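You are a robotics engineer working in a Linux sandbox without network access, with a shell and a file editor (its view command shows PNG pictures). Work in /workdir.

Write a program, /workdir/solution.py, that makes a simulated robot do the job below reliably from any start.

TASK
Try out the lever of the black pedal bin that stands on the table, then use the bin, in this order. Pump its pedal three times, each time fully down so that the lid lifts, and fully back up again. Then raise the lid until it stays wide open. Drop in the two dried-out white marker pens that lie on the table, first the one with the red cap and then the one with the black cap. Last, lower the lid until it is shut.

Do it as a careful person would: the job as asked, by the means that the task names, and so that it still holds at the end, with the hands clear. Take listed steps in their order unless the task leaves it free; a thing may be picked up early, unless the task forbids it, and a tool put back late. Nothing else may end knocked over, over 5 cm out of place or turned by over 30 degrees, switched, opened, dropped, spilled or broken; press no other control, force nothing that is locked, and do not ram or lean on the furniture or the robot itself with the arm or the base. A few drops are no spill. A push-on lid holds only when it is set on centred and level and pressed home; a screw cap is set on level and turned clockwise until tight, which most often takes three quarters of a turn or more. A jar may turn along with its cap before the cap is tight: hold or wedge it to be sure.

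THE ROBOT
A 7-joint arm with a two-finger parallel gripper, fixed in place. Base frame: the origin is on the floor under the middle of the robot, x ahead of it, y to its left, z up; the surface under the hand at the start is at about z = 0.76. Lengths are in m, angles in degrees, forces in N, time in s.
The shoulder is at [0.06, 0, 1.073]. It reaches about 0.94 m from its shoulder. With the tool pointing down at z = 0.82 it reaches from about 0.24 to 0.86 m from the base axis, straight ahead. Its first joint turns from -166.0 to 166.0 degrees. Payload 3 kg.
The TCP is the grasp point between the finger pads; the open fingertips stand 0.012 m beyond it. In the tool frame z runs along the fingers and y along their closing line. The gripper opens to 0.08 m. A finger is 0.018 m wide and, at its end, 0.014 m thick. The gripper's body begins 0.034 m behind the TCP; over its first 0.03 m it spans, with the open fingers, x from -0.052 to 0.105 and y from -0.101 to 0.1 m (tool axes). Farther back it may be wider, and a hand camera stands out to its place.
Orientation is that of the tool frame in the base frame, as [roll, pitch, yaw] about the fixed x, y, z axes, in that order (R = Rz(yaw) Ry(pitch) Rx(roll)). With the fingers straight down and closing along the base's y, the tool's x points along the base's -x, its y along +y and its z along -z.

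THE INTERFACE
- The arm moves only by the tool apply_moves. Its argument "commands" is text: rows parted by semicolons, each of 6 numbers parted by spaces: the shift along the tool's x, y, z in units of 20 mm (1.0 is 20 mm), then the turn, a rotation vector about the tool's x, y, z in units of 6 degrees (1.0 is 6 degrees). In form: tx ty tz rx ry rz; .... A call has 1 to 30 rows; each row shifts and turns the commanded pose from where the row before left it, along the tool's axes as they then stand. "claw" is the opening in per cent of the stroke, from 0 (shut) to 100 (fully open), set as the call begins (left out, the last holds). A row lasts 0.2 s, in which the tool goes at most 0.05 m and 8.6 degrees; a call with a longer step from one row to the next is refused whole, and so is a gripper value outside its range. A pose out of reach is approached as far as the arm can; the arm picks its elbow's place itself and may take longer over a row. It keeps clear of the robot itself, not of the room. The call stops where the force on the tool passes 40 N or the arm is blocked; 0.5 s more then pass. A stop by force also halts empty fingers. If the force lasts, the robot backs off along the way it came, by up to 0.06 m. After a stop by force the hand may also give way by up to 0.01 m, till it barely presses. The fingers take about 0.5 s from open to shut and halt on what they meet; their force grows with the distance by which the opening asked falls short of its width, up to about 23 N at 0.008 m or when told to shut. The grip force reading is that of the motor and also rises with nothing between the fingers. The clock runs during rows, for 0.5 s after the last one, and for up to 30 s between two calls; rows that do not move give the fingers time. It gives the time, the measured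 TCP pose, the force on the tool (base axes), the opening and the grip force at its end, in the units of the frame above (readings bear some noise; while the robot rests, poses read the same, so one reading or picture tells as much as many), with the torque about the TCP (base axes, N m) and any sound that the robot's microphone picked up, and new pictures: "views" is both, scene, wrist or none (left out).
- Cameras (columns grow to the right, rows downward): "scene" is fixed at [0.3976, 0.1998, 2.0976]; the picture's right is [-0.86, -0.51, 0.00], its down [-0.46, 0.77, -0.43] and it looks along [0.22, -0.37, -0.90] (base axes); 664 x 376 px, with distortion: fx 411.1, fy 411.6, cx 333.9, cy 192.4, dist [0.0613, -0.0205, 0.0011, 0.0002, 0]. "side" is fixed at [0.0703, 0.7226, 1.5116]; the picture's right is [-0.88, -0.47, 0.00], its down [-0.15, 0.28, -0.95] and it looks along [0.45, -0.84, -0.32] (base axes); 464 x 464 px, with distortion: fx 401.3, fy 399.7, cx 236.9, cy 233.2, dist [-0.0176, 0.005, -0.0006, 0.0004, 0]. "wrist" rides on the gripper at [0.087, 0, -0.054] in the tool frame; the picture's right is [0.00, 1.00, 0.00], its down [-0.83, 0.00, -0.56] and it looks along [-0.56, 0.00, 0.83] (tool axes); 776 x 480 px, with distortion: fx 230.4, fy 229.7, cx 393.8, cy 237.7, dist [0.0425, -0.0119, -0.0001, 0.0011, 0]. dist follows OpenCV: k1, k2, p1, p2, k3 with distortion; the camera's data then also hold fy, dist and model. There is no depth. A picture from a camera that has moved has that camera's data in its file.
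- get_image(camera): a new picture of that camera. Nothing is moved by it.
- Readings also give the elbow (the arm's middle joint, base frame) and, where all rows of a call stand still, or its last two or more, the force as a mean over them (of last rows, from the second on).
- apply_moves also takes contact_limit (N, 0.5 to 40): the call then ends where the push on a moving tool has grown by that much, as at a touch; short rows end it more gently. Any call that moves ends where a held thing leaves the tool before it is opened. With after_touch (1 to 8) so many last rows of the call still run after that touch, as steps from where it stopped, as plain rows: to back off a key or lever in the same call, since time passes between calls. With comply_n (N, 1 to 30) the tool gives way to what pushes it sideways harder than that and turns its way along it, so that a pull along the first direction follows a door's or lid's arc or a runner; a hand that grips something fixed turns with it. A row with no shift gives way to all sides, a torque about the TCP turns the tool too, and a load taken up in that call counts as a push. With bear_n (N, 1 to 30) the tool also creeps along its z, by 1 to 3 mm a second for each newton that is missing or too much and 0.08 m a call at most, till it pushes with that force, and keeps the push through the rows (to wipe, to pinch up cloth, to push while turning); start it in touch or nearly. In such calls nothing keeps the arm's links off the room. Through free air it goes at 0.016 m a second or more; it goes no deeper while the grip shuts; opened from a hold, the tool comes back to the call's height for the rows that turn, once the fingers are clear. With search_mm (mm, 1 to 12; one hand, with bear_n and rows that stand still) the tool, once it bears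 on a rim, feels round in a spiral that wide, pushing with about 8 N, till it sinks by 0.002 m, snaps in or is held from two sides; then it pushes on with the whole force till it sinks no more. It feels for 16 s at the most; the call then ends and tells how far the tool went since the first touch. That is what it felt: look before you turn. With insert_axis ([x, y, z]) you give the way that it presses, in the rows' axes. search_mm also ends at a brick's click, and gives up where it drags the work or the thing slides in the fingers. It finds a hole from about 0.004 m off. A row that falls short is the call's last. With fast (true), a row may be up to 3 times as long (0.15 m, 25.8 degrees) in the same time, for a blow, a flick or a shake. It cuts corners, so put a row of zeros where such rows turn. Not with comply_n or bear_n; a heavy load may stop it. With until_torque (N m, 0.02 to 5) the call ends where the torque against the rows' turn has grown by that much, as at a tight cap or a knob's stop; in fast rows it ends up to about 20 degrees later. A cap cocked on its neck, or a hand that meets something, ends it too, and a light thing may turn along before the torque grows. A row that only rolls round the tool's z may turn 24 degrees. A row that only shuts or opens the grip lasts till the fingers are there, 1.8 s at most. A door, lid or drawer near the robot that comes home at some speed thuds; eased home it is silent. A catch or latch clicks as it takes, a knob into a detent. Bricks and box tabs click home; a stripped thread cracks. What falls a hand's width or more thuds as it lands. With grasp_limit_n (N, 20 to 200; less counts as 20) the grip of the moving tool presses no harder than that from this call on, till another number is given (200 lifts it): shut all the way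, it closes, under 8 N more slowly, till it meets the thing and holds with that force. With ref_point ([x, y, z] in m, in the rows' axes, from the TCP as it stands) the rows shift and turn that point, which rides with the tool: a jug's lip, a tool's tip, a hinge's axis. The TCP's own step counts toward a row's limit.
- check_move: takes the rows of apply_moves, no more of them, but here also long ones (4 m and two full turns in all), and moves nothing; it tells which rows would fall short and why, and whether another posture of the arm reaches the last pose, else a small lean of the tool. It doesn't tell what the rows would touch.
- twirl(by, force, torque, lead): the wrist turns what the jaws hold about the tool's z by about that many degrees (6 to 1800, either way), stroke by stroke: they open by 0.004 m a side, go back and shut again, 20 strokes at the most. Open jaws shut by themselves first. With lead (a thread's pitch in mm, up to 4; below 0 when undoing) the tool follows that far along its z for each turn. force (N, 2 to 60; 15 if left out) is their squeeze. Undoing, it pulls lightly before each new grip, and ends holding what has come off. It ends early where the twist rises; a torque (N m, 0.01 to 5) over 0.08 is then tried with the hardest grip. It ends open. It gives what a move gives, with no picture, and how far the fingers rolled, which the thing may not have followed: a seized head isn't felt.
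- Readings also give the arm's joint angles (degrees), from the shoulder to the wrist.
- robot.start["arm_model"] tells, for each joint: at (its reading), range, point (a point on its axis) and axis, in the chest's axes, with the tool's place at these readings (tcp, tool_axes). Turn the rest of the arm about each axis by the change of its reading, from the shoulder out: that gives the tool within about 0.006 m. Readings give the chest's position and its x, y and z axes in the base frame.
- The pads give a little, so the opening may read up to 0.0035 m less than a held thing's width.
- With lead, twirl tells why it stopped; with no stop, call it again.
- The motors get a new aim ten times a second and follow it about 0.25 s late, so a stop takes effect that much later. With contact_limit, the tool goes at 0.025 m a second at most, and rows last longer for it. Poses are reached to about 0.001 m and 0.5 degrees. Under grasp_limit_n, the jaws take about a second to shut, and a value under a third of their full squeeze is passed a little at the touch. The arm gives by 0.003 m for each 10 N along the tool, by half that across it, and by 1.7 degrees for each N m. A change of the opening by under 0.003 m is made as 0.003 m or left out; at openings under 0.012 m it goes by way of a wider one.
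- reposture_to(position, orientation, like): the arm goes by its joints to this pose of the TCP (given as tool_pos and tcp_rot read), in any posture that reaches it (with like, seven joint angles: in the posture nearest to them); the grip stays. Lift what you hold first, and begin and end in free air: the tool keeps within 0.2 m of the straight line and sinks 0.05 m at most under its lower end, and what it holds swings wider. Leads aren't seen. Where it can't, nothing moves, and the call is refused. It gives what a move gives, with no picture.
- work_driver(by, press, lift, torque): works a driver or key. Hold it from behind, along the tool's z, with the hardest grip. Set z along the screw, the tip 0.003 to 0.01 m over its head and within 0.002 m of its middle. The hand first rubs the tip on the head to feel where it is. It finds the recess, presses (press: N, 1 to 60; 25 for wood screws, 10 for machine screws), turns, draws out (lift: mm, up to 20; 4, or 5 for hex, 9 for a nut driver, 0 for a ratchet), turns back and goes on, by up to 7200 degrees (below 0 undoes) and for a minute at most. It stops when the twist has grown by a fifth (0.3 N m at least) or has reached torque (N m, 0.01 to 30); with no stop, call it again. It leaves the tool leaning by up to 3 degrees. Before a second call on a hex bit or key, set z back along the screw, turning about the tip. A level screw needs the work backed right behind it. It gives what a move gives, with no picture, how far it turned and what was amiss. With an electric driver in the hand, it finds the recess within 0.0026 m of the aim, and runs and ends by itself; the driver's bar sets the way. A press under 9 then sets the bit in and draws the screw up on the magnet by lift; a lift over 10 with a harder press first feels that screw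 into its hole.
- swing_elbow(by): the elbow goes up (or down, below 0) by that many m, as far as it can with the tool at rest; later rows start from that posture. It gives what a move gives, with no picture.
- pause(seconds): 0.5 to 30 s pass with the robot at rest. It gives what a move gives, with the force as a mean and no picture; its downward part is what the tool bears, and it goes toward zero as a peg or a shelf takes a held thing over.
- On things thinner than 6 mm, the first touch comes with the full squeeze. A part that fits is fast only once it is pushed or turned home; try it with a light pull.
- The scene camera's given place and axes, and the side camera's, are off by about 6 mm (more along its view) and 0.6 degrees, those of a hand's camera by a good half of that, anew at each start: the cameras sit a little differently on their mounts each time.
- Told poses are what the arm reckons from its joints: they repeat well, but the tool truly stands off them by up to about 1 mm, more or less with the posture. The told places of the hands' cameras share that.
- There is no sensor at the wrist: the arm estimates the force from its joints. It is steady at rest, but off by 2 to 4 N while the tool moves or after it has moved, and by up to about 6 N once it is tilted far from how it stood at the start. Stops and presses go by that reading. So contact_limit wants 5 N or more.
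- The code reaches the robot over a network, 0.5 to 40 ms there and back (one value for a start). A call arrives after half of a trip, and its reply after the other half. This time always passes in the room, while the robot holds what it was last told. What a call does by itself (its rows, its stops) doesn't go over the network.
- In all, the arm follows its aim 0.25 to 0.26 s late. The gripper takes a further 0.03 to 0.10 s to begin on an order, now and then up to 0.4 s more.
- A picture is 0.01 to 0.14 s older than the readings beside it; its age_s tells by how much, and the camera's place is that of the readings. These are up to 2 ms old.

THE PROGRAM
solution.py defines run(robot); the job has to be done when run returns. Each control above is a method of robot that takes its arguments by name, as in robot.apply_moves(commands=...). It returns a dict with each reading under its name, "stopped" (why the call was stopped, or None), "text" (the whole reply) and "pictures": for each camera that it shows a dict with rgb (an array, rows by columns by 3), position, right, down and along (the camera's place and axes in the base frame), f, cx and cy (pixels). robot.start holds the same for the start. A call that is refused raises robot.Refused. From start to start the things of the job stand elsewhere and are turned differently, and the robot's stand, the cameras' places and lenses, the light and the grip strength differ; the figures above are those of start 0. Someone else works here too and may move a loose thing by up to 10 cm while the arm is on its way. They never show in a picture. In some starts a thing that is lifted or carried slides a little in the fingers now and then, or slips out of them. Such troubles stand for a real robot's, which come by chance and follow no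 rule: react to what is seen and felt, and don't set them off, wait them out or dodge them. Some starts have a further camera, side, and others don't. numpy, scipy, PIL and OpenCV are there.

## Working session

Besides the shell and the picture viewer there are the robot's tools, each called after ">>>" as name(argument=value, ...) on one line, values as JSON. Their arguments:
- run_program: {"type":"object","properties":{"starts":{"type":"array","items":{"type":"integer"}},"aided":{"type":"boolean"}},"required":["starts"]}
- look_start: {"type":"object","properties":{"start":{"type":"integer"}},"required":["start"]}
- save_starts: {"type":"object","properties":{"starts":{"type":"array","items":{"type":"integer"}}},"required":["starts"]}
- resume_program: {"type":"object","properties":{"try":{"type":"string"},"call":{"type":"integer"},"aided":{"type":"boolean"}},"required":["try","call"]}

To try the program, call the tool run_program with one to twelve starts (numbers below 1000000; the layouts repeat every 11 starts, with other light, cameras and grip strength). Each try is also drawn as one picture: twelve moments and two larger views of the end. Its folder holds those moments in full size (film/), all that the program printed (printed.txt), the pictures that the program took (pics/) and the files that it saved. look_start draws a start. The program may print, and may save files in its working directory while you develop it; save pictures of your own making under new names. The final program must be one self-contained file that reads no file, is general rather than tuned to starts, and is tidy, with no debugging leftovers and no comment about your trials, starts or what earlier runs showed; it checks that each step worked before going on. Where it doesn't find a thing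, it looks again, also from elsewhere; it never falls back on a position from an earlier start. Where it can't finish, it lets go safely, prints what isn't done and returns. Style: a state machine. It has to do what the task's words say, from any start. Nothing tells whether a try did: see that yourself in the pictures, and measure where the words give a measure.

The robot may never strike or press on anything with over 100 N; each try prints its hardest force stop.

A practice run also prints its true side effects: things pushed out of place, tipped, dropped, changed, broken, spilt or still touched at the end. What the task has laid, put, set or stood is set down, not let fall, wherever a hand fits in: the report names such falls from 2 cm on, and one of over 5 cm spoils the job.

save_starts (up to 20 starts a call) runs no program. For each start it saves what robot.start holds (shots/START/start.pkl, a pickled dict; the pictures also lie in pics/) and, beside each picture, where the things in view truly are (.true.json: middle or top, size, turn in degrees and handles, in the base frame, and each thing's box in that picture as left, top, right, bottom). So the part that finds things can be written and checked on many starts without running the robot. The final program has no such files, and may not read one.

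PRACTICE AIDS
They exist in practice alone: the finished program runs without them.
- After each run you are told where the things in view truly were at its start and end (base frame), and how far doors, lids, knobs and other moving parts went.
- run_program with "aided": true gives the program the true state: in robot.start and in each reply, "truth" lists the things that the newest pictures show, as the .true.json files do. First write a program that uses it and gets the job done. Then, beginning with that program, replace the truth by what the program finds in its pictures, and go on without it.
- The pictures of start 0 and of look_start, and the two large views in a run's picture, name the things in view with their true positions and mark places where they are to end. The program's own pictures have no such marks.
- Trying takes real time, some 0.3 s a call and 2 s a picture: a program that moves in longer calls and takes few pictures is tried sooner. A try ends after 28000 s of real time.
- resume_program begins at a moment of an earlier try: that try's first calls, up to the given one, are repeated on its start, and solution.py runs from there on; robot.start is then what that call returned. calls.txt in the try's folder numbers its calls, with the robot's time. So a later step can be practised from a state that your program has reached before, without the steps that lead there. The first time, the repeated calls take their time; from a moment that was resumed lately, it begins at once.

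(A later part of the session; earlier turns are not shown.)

```bash
cd /workdir; ls; ls src dev runs; wc -l src/*; cat src/s1_geometry.py src/s2_things.py
```

```text
dev
pics
runs
shots
solution.py
src
start0
view
dev:
base.py
calib.py
clut.pkl
ds.py
ex1.py
ex2.py
ex3.py
ex4.py
ex5.py
ex6.py
geo.py
kin.py
lib.py
mont.py
mounts.pkl
opt1.py
opt2.py
t1.py
t2.py
t3.py
t4.py
t5.py
t6.py
t7.py
t8.py

runs:
002_start0
003_start0
004_start0
005_start0
006_start0
007_start0
007_start1
007_start10
007_start11
007_start2
007_start3
007_start4
007_start5
007_start6
007_start7
007_start8
007_start9

src:
s1_geometry.py
s2_things.py
s3_vision.py
s3b_table.py
s4_arm.py
s5_plans.py
   75 src/s1_geometry.py
   97 src/s2_things.py
  212 src/s3_vision.py
  155 src/s3b_table.py
  314 src/s4_arm.py
  190 src/s5_plans.py
 1043 total
"""Pump a pedal bin's pedal, raise its lid, drop two marker pens in and lower the lid.

The program is a state machine (class Job). It finds the bin, the pens and the clutter in its
pictures, plans each hand pose against a model of the arm and the room, and checks each step.
Lengths are in metres and angles in radians, unless a name says otherwise.
"""
import cv2
import numpy as np
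from scipy import ndimage
from scipy.spatial.transform import Rotation

# ----------------------------------------------------------------------------------------------
# Geometry
# ----------------------------------------------------------------------------------------------

TABLE_Z = 0.76
UP = np.array([0.0, 0.0, 1.0])


def unit(v):
    v = np.asarray(v, float)
    return v / np.linalg.norm(v, axis=-1, keepdims=True)


def turn(vector):
    """Rotation matrices of rotation vectors."""
    return Rotation.from_rotvec(vector).as_matrix()


def turn_of(matrix):
    """Rotation vectors of rotation matrices."""
    return Rotation.from_matrix(matrix).as_rotvec()


def frame(z, x):
    """Axes (as columns) with the given z, and with x as near to the given one as can be."""
    z = unit(z)
    x = unit(x - z * np.sum(np.asarray(x) * z, -1, keepdims=True))
    return np.stack([x, np.cross(z, x), z], -1)


def heading(angle):
    """Level unit vectors."""
    angle = np.asarray(angle, float)
    return np.stack([np.cos(angle), np.sin(angle), np.zeros_like(angle)], -1)


def rings(profile, count):
    """Points on level circles about the z axis; the profile lists (radius, z)."""
    around = heading(np.linspace(0, 2 * np.pi, count, endpoint=False))
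    return np.vstack([radius * around + z * UP for radius, z in profile])


def box_points(x, y, z, step):
    """Points on the faces of a box."""
    lines = [np.linspace(a, b, int(np.ceil((b - a) / step)) + 1) for a, b in (x, y, z)]
    grid = np.stack(np.meshgrid(*lines, indexing="ij"), -1)
    shell = np.ones(grid.shape[:3], bool)
    shell[1:-1, 1:-1, 1:-1] = False
    return grid[shell]


def cylinder_gap(points, centre, radius, bottom, top):
    """Signed distance from an upright cylinder."""
    out = np.hypot(points[..., 0] - centre[0], points[..., 1] - centre[1]) - radius
    over = np.maximum(points[..., 2] - top, bottom - points[..., 2])
    return np.where((out > 0) & (over > 0), np.hypot(out, over), np.maximum(out, over))


def box_gap(points, low, high):
    """Signed distance from a box that is square to the axes."""
    out = np.maximum(np.array(low) - points, points - np.array(high))
    return np.linalg.norm(np.maximum(out, 0), axis=-1) + np.minimum(out.max(-1), 0)


# ----------------------------------------------------------------------------------------------
# The things of the job
# ----------------------------------------------------------------------------------------------

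def plate(x0, x1, half0, half1, corner, z0, z1):
    """Corner points of a flat plate with rounded corners; it is half0 wide at x0, half1 at x1."""
    outline = []
    for k, (x, y) in enumerate([(x1, half1), (x0, half0), (x0, -half0), (x1, -half1)]):
        middle = np.array([x, y, 0]) - corner * np.sqrt(2) * heading((k + 0.5) * np.pi / 2)
        outline.append(middle + corner * heading(np.linspace(k, k + 1, 4) * np.pi / 2))
    outline = np.vstack(outline)
    return np.vstack([outline + z0 * UP, outline + z1 * UP])


class Bin:
    """The bin's shape and place. Its frame stands on the table, with x toward the pedal."""

    RADIUS = 0.125
    RIM_Z = 0.347
    HINGE = np.array([-0.125, 0.0, 0.349])
    WIDE_OPEN = np.radians(94)
    TAB_Z = 0.3527
    PEDAL_Z = 0.043
    PEDAL_TRAVEL = 0.027
    FIXED_PARTS = {
        "body": rings([(0.123, 0.0), (0.1225, 0.02), (0.122, 0.34)], 72),
        "band": rings([(0.124, 0.3365), (0.124, 0.346)], 72),
        "pedal": plate(0.128, 0.175, 0.046, 0.046, 0.01, 0.037, PEDAL_Z),
    }
    LID_PARTS = {
        "lid": rings([(0.123, 0.346), (0.125, 0.349), (0.125, 0.3555), (0.115, 0.365),
                      (0.103, 0.373), (0.085, 0.378), (0.05, 0.3865), (0.02, 0.388)], 72),
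        "tab": plate(0.11, 0.145, 0.039, 0.035, 0.005, 0.3505, 0.355),
    }

    def __init__(self, x, y, yaw):
        self.pose = np.array([x, y, yaw])
        self.origin = np.array([x, y, TABLE_Z])
        self.axes = turn(yaw * UP)
        self.side = 1.0 if self.local(np.zeros(3))[1] > 0 else -1.0

    def world(self, points):
        return np.asarray(points, float) @ self.axes.T + self.origin

    def local(self, points):
        return (points - self.origin) @ self.axes

    def near_side(self, points):
        """World points, from bin coordinates whose y counts toward the robot."""
        return self.world(np.asarray(points, float) * [1, self.side, 1])

    @classmethod
    def swing(cls, points, lid):
        """Where points of the shut lid are once it has turned by this angle (bin frame)."""
        return (points - cls.HINGE) @ turn([0, lid, 0]) + cls.HINGE

    def parts(self, lid):
        """The convex parts as world points, by name."""
        swung = {name: self.swing(points, lid) for name, points in self.LID_PARTS.items()}
        return {name: self.world(points) for name, points in {**self.FIXED_PARTS, **swung}.items()}

    def gap(self, points, lid):
        """Signed distance from the bin; an open bin is hollow."""
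        local = self.local(points)
        on_lid = self.swing(local, -lid)
        body = cylinder_gap(local, (0, 0), self.RADIUS, -1, self.RIM_Z)
        if lid > 1:
            body = np.maximum(body, -cylinder_gap(local, (0, 0), self.RADIUS - 0.01, 0.03, 1))
        return np.minimum.reduce([
            body,
            box_gap(local, (0.12, -0.045, 0.015), (0.175, 0.045, self.PEDAL_Z)),
            cylinder_gap(on_lid, (0, 0), self.RADIUS, self.RIM_Z, 0.365),
            cylinder_gap(on_lid, (0, 0), 0.105, self.RIM_Z, 0.39),
            box_gap(on_lid, (0.11, -0.038, 0.35), (0.147, 0.038, 0.356))])


class Pen:
    """A marker on the table: the middle of its white barrel and the unit vector toward its cap."""

    LENGTH = 0.135
    RADIUS = 0.009
    BARREL_OFFSET = 0.0205

    def __init__(self, colour, barrel, toward_cap):
        self.colour, self.barrel, self.axis = colour, barrel, toward_cap
        self.middle = barrel + self.BARREL_OFFSET * toward_cap

    def hull(self):
        ends = rings([(self.RADIUS + 0.002, end * self.LENGTH / 2) for end in (-1, 1)], 8)
        return self.middle + ends @ frame(self.axis, UP).T

    def gap(self, points):
        along = np.clip((points - self.middle) @ self.axis, -self.LENGTH / 2, self.LENGTH / 2)
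        nearest = self.middle + along[..., None] * self.axis
        return np.linalg.norm(points - nearest, axis=-1) - self.RADIUS
```

```bash
cd /workdir; cat src/s3_vision.py src/s3b_table.py
```

```text
# ----------------------------------------------------------------------------------------------
# Seeing: pictures, and the bin in them
# ----------------------------------------------------------------------------------------------

class View:
    """A picture and its camera. The mount is the camera's own shift and turn off its told place."""

    def __init__(self, picture, mount):
        self.rgb = np.ascontiguousarray(picture["rgb"]).astype(np.float32)
        self.grey = cv2.GaussianBlur(self.rgb.mean(2), (0, 0), 0.7)
        self.slopes = slopes_of(self.grey, 1.0)
        self.clear = np.ones(self.grey.shape, np.float32)
        self.told_place = np.array(picture["position"])
        self.told_axes = np.array([picture[name] for name in ("right", "down", "along")]).T
        self.focal = np.array([picture["f"], picture.get("fy", picture["f"])])
        self.centre = np.array([picture["cx"], picture["cy"]])
        self.dist = np.array(picture.get("dist", np.zeros(5)))
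        self.mount = mount

    @property
    def place(self):
        return self.told_place + self.told_axes @ self.mount[:3]

    def ahead(self, points):
        """Points in the camera's axes."""
        return (points - self.place) @ self.told_axes @ turn(self.mount[3:])

    def project(self, points):
        """The pixels of points; those behind the camera fall far outside the picture."""
        ahead = self.ahead(points)
        x, y = np.moveaxis(ahead[..., :2] / np.maximum(ahead[..., 2:], 1e-3), -1, 0)
        k1, k2, p1, p2, k3 = self.dist
        r2 = np.minimum(x * x + y * y, 4.0)
        gain = 1 + r2 * (k1 + r2 * (k2 + r2 * k3))
        bent = np.stack([x * gain + 2 * p1 * x * y + p2 * (r2 + 2 * x * x),
                         y * gain + 2 * p2 * x * y + p1 * (r2 + 2 * y * y)], -1)
        return np.where(ahead[..., 2:] > 1e-3, bent * self.focal + self.centre, -1e4)

    @staticmethod
    def sample(image, pixels):
        """An image's values at the pixels; zero outside it."""
        flat = pixels.reshape(-1, 2).astype(np.float32)
        grid = np.pad(flat, ((0, -len(flat) % 512 or 512), (0, 0))).reshape(-1, 512, 2)
        values = cv2.remap(image, grid, None, cv2.INTER_LINEAR).reshape(-1, *image.shape[2:])
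        return values[:len(flat)].reshape(pixels.shape[:-1] + image.shape[2:])

    def sees(self, pixels):
        return self.sample(self.clear, pixels) > 0.99

    def cover(self, things, margin=0):
        """An image that is 1 where convex things, each given by its points, are in view."""
        image = np.zeros(self.grey.shape, np.float32)
        for points in things:
            pixels = self.project(points[self.ahead(points)[:, 2] > 0.005])
            if len(pixels) > 2:
                cv2.fillConvexPoly(image, cv2.convexHull(np.int32(pixels.round())), 1)
        return cv2.dilate(image, np.ones((2 * margin + 1,) * 2))

    def across(self, points, tangents):
        """The pixels of points on an edge, and the unit vectors along and across it there."""
        pixels = self.project(points)
        along = unit(self.project(points + 1e-3 * tangents) - pixels + 1e-9)
        return pixels, along, along[..., ::-1] * [1, -1]

    def outline(self, parts, spacing=6):
        """Points where convex parts stand against the background, their tangents and parts."""
        hulls = {}
        for name, points in parts.items():
            ahead = self.ahead(points)
            keep = ahead[:, 2] > 0.01
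            if keep.sum() > 2:
                flat = (ahead[keep, :2] / ahead[keep, 2:] * self.focal).astype(np.float32)
                order = cv2.convexHull(flat, returnPoints=False)[:, 0]
                order = np.r_[order, order[0]]
                hulls[name] = points[keep][order], flat[order], ahead[keep, 2][order]
        found = [(np.zeros((0, 3)), np.zeros((0, 3)), np.zeros(0, str))]
        for name, (corners, flat, depth) in hulls.items():
            way = np.r_[0, np.cumsum(np.linalg.norm(np.diff(flat, axis=0), axis=1))]
            at = np.arange(0, way[-1], spacing)
            k = np.searchsorted(way, at, "right") - 1
            share = ((at - way[k]) / (way[k + 1] - way[k]))[:, None]
            spots = flat[k] + share * (flat[k + 1] - flat[k])
            share = share / (share + (1 - share) * (depth[k + 1] / depth[k])[:, None])
            points = corners[k] + share * (corners[k + 1] - corners[k])
            keep = self.sees(self.project(points))
            for other, (_, ring, _) in hulls.items():
                if other != name:
                    side, to = np.diff(ring, axis=0), spots[:, None] - ring[:-1]
                    keep &= (side[:, 0] * to[..., 1] - side[:, 1] * to[..., 0]).min(1) < 0
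            found.append((points[keep], unit(corners[k + 1] - corners[k])[keep],
                          np.full(keep.sum(), name)))
        return tuple(np.concatenate(column) for column in zip(*found))

    def snap(self, points, tangents, reach):
        """The picture's edges within reach of an outline: pixels, normals and strengths (0..1)."""
        pixels, along, across = self.across(points, tangents)
        offsets = np.arange(-reach - 1, reach + 1.1, 0.5)
        strip = (pixels[:, None, None] + offsets[:, None, None] * across[:, None, None]
                 + np.arange(-3, 4)[:, None] * along[:, None, None])
        profile = self.sample(self.grey, strip).mean(2)
        slope = np.abs(profile[:, 2:] - profile[:, :-2])
        before, slope, after, offsets = slope[:, :-2], slope[:, 1:-1], slope[:, 2:], offsets[2:-2]
        strength = slope / (slope + 1 + 0.05 * profile[:, 2:-2]) * (slope >= np.maximum(before, after))
        best = np.arange(len(pixels)), (strength * np.exp(-(offsets / reach) ** 2)).argmax(1)
        bend = np.minimum(before[best] - 2 * slope[best] + after[best], -1e-6)
        offset = offsets[best[1]] + np.clip(0.25 * (before[best] - after[best]) / bend, -0.25, 0.25)
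        strength = strength[best] * self.sees(strip[:, [0, -1], 3]).all(1)
        return pixels + offset[:, None] * across, across, strength

    def support(self, parts, only=None):
        """For each point of the parts' outline, how plainly the picture has an edge there."""
        points, tangents, names = self.outline(parts, spacing=4)
        keep = np.isin(names, only or list(parts))
        pixels, along, across = self.across(points[keep], tangents[keep])
        slopes = self.sample(self.slopes, pixels)
        return np.sum(slopes * across, -1) ** 2 - np.sum(slopes * along, -1) ** 2


def slopes_of(grey, blur):
    """The gradient of a grey image, scaled so that any plain edge has about unit length."""
    grey = cv2.GaussianBlur(grey, (0, 0), blur)
    slopes = np.stack(np.gradient(grey)[::-1], -1)
    floor = (0.5 + 0.02 * grey[..., None]) / blur
    return slopes / np.sqrt(np.sum(slopes ** 2, -1, keepdims=True) + floor ** 2)


def level_grid(low, high, step, z):
    """A level grid of points whose rows run along y and whose columns run along x."""
    x, y = np.meshgrid(np.arange(low[0], high[0], step), np.arange(low[1], high[1], step))
    return np.stack([x, y, np.full_like(x, z)], -1)


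def bin_spots(views, count=4):
    """The likeliest places of the bin: where the pictures show a dark disc as wide as its top."""
    step, span = 0.004, 36
    grid = level_grid((0.1, -1.0), (1.2, 1.0), step, TABLE_Z + Bin.TAB_Z)
    x, y = np.meshgrid(*[np.arange(-span, span + 1) * step] * 2)
    ring = np.exp(-((np.hypot(x, y) - Bin.RADIUS) / step) ** 2)
    ring = ring / ring.sum() * np.exp(2j * np.arctan2(y, x))
    disc = np.hypot(x, y) < Bin.RADIUS - 0.01
    total = 0.0
    for view in views:
        pixels = view.project(grid)
        grey, seen = view.sample(view.grey, pixels), view.sees(pixels)
        slopes = slopes_of(grey, 1.0) * ndimage.binary_erosion(seen, iterations=3)[..., None]
        edges = (slopes[..., 0] + 1j * slopes[..., 1]) ** 2
        round_edge = cv2.filter2D(edges.real, -1, ring.real) + cv2.filter2D(edges.imag, -1, ring.imag)
        bright = cv2.filter2D(1.0 * (seen & (grey > 110)), -1, disc / disc.sum())
        total += ndimage.maximum_filter(round_edge, 7) + 0.2 * round_edge - bright
    peaks = total == ndimage.maximum_filter(total, 15)
    return grid[peaks][np.argsort(-total[peaks])[:count], :2]


def bin_yaw(spot, lid, views):
    """The turn of a bin at this spot that best explains the edges of its pedal, tab and lid."""
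    yaws = np.radians(np.arange(0, 360, 3))
    only = ["pedal", "tab"] + ["lid"] * (lid > 0.1)
    sums = [sum(view.support(Bin(*spot, yaw).parts(lid), only).sum() for view in views)
            for yaw in yaws]
    return yaws[np.argmax(ndimage.gaussian_filter1d(sums, 1, mode="wrap"))]


def fit_bin(bin, lid, views, reaches, mount=None, only=None, play=0.05):
    """The bin moved till its outline lies on the pictures' edges, sought within so many pixels.

    Play is how far off the bin is likely to be. A mount that is given is that of all the views,
    and is fitted too.
    """
    spread = np.array([play, play, 6 * play] + ([] if mount is None else [0.003] * 3 + [0.005] * 3))
    first = bin.pose
    for reach in reaches:
        slopes, misses, weights = [], [], []
        for view in views:
            points, tangents, names = view.outline(bin.parts(lid), spacing=4)
            keep = np.isin(names, only or names)
            points = points[keep]
            edges, across, strength = view.snap(points, tangents[keep], reach)
            pixels, ray = view.project(points), points - view.place
            effect = np.stack([np.sum((view.project(points + 1e-5 * axis) - pixels) * across, 1)
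                               for axis in np.eye(3)], 1) / 1e-5
            slopes.append(np.c_[effect[:, :2], np.cross(points - bin.origin, effect)[:, 2],
                                -effect @ view.told_axes, np.cross(effect, ray) @ view.told_axes])
            misses.append(np.sum((edges - pixels) * across, 1))
            weights.append(strength ** 2)
        slopes, misses = np.vstack(slopes)[:, :len(spread)], np.concatenate(misses)
        off = np.r_[bin.pose - first, [] if mount is None else mount]
        step = np.zeros(len(spread))
        for _ in range(8):
            weight = np.concatenate(weights) / (1 + (3 * (misses - slopes @ step) / reach) ** 2)
            step = np.linalg.solve((slopes.T * weight) @ slopes + np.diag(spread ** -2),
                                   slopes.T @ (weight * misses) - off / spread ** 2)
        bin = Bin(*bin.pose + step[:3])
        if mount is not None:
            mount += step[3:]
    return bin


def bin_support(bin, lid, views):
    """How plainly the pictures show the bin's outline: near 0 where there is none, 1 at most."""
    return np.concatenate([view.support(bin.parts(lid)) for view in views] + [np.zeros(30)]).mean()


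def lid_angle(bin, view):
    """The lid's angle in a picture, or None where the picture doesn't tell."""
    angles, scores = np.radians(np.arange(0, 97)), []
    for angle in angles:
        parts = bin.parts(angle)
        support = view.support({name: parts[name] for name in Bin.LID_PARTS})
        scores.append(support.sum() / (len(support) + 15))
    return angles[np.argmax(scores)] if max(scores) > 0.25 else None


# ----------------------------------------------------------------------------------------------
# Seeing: the pens and the clutter on the dark cloth
# ----------------------------------------------------------------------------------------------

def over_cloth(view, bin):
    """The picture in multiples of the colour of the cloth round the bin."""
    pixels = view.project(bin.world(rings([(r, 0.0) for r in np.arange(0.15, 0.45, 0.02)], 90)))
    colours = view.sample(view.rgb, pixels[view.sees(pixels)])
    if len(colours) < 50:
        colours = view.rgb.reshape(-1, 3)
    greys = colours.mean(1)
    cloth = colours[greys <= 1.6 * np.percentile(greys, 30)]
    return view.rgb / np.maximum(np.median(cloth, 0), 4).astype(np.float32)


def behind_bin(view, bin, lid, points):
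    """Which of the points the bin hides."""
    cover = view.cover(bin.parts(lid).values())
    touch = np.sum((bin.origin - view.place)[:2] ** 2) - Bin.RADIUS ** 2
    beyond = np.sum((points - view.place)[..., :2] ** 2, -1) > touch
    return beyond & (view.sample(cover, view.project(points)) > 0)


def white_bars(white, step):
    """How much each place looks like the middle of a white barrel on dark cloth, and its angle."""
    x, y = np.meshgrid(*[np.arange(-20, 21) * step] * 2)
    angles, scores = np.radians(np.arange(0, 180, 10)), []
    for angle in angles:
        u, v = x * np.cos(angle) + y * np.sin(angle), y * np.cos(angle) - x * np.sin(angle)
        means = []
        for at_u, at_v, half_u, half_v in [(0.017, 0, 0.017, 0.005), (0, 0.022, 0.036, 0.004),
                                           (0.052, 0, 0.006, 0.007)]:
            box = np.float32((abs(u - at_u) <= half_u) & (abs(v - at_v) <= half_v))
            means.append([cv2.filter2D(white, -1, b / b.sum()) for b in (box, box[::-1, ::-1])])
        barrel, flanks, ends = np.array(means)
        around = np.maximum(ends.max(0), 0.7 * flanks.min(0) + 0.3 * flanks.max(0))
        scores.append((barrel.min(0) - around) / (barrel.max(0) + 1.5))
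    return np.max(scores, 0), angles[np.argmax(scores, 0)]


def trace_pen(view, relative, spot, angle):
    """The pen whose white barrel lies about here and its likeness (0..1), or None."""
    patch = level_grid((-0.09, -0.03), (0.0901, 0.0301), 0.001, 0.0)
    u, v = patch[..., 0], patch[..., 1]
    core = (abs(u) < 0.03) & (abs(v) < 0.005)
    for _ in range(4):
        axes = turn(angle * UP)
        colours = view.sample(relative, view.project(spot + patch @ axes.T))
        white = colours.min(2)
        level = np.median(white[core])
        weight = np.clip((white - 1) / max(level - 1, 1) * 4 - 1.5, 0, 1)
        middle = weight * (abs(u) < 0.028) * (abs(v) < 0.016) + 1e-9
        slope, aside = np.polyfit(u.ravel(), v.ravel(), 1, w=np.sqrt(middle.ravel()))
        barrel = (weight[abs(v[:, 0]) < 0.006].mean(0) > 0.7) & (abs(u[0]) < 0.052)
        if not barrel.any():
            return None
        ends = u[0][barrel][[0, -1]]
        spot, angle = spot + axes @ [ends.mean(), aside, 0], angle + np.clip(slope, -0.1, 0.1)
    slant = abs(unit(spot - view.place) @ axes)
    width = middle.sum() / 55 * 0.001 * slant[2] / np.hypot(slant[1], slant[2])
    if not (0.068 < ends[1] - ends[0] < 0.092 and 0.012 < width < 0.023 and level > 3.5):
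        return None
    redness = (colours[..., 0] - colours[..., 1:].max(2)) / level
    collars, caps = ([(abs(u - at * way) < half) & (abs(v) < 0.007) for way in (1, -1)]
                     for at, half in ((0.044, 0.003), (0.064, 0.011)))
    colour = "red" if max(redness[part].mean() for part in collars + caps) > 0.2 else "black"
    sign = redness if colour == "red" else np.minimum(white, 2.5) * (white < 0.6 * level)
    toward_cap = axes[:, 0] * (1 if sign[caps[0]].mean() > sign[caps[1]].mean() else -1)
    alone = np.mean(colours.max(2)[(abs(v) > 0.019) & (abs(u) < 0.06)] < 1.9)
    even = np.mean(abs(colours[core] / level - 1) < 0.3)
    return Pen(colour, spot, toward_cap), alone * even


def find_pens(views, bin, lid, middle, span):
    """Pens within the span of a place, as (score, pen), with the likeliest first."""
    step = 0.003
    grid = level_grid(middle - span, middle + span, step, TABLE_Z + Pen.RADIUS)
    relatives = [over_cloth(view, bin) for view in views]
    whites, sights = [], []
    for view, relative in zip(views, relatives):
        pixels, ray = view.project(grid), view.place - grid
        seen = view.sees(pixels) & ~behind_bin(view, bin, lid, grid) & (unit(ray)[..., 2] > 0.5)
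        whites.append(np.where(seen, view.sample(relative.min(2), pixels), np.inf))
        sights.append(ndimage.minimum_filter(seen, 21) * unit(ray)[..., 2] ** 2 / ray[..., 2])
    scores, angles = white_bars(np.nan_to_num(np.min(whites, 0), posinf=0), step)
    found = []
    for peak in zip(*np.nonzero((scores == ndimage.maximum_filter(scores, 11)) & (scores > 0.3))):
        traces = [(sight[peak], trace_pen(view, relative, grid[peak], angles[peak]))
                  for view, relative, sight in zip(views, relatives, sights) if sight[peak] > 0]
        good = [(sight, *trace) for sight, trace in traces if trace]
        if good:
            likeness = sum(sight * like for sight, _, like in good) / sum(s for s, _ in traces)
            pen = max(good, key=lambda entry: entry[0])[1]
            found.append((scores[peak] * likeness, pen))
    return sorted(found, key=lambda entry: -entry[0])


class Clutter:
    """The space near the bin that other things may take up: all that no picture shows clear."""

    STEP = 0.005
    TALLEST = 0.16
    LOW, HIGH = np.array([-0.6, -0.35, 0.0]), np.array([0.6, 0.6, 0.25])

    def __init__(self, bin):
        self.bin = bin
        lines = [np.arange(a, b, self.STEP) for a, b in zip(self.LOW, self.HIGH)]
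        self.cells = bin.near_side(np.stack(np.meshgrid(*lines, indexing="ij"), -1))
        self.unseen = self.cells[..., 2] < TABLE_Z + self.TALLEST
        self.cloth_votes = np.zeros(self.unseen.shape[:2])
        self.field = None

    def carve(self, view, bin, lid):
        """Clear the space through which the picture shows dark cloth or the bin."""
        dark = cv2.GaussianBlur(over_cloth(view, bin), (0, 0), 0.8).max(2) < 1.7
        patches, _ = ndimage.label(dark)
        dark &= np.bincount(patches.ravel())[patches] > 1500
        verdicts = np.where(dark, 1, -1).astype(np.float32) * view.clear

        def verdict(points):
            return view.sample(verdicts, view.project(points)) * ~behind_bin(view, bin, lid, points)

        self.cloth_votes += verdict(self.cells[:, :, 0])
        self.unseen[self.unseen] = verdict(self.cells[self.unseen]) < 0.5

    def table_top(self):
        """The table's extent, without its very edge."""
        patches, _ = ndimage.label(ndimage.binary_opening(self.cloth_votes > 0.5, np.ones((9, 9))))
        largest = patches == 1 + np.argmax(np.bincount(patches.ravel(), minlength=2)[1:])
        corners = cv2.boxPoints(cv2.minAreaRect(np.argwhere(largest.T).astype(np.float32)))
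        top = cv2.fillConvexPoly(np.zeros(largest.shape, np.uint8), corners.astype(np.int32), 1)
        return ndimage.binary_erosion(top, iterations=3, border_value=1)

    def settle(self, bin, pens):
        """Work out the distances, leaving out the things that have a model of their own."""
        taken = self.unseen & self.table_top()[..., None]
        points = self.cells[taken]
        gaps = [bin.gap(points, 0.0) - 0.007] + [pen.gap(points) for pen in pens]
        taken[taken] = np.min(gaps, 0) > 0.018
        taken = ndimage.binary_opening(taken, np.ones((2, 2, 1)))
        grounded = taken & (self.cells[..., 2] < TABLE_Z + 0.02)
        taken = ndimage.binary_propagation(grounded, np.ones((3, 3, 3)), taken)
        self.taken = np.logical_or.accumulate(taken[..., ::-1], 2)[..., ::-1]
        self.field = self.STEP * (ndimage.distance_transform_edt(~self.taken)
                                  - ndimage.distance_transform_edt(self.taken))

    def gap(self, points):
        local = self.bin.local(points) * [1, self.bin.side, 1]
        index = np.moveaxis((local - self.LOW) / self.STEP, -1, 0)
        near = ndimage.map_coordinates(self.field, index, order=1, mode="nearest")
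        near += np.maximum(local[..., 2] - self.HIGH[2], 0)
        inside = np.minimum(local - self.LOW, self.HIGH - local)[..., 0]
        return np.minimum(near, np.maximum(inside, local[..., 2] - self.TALLEST))
```

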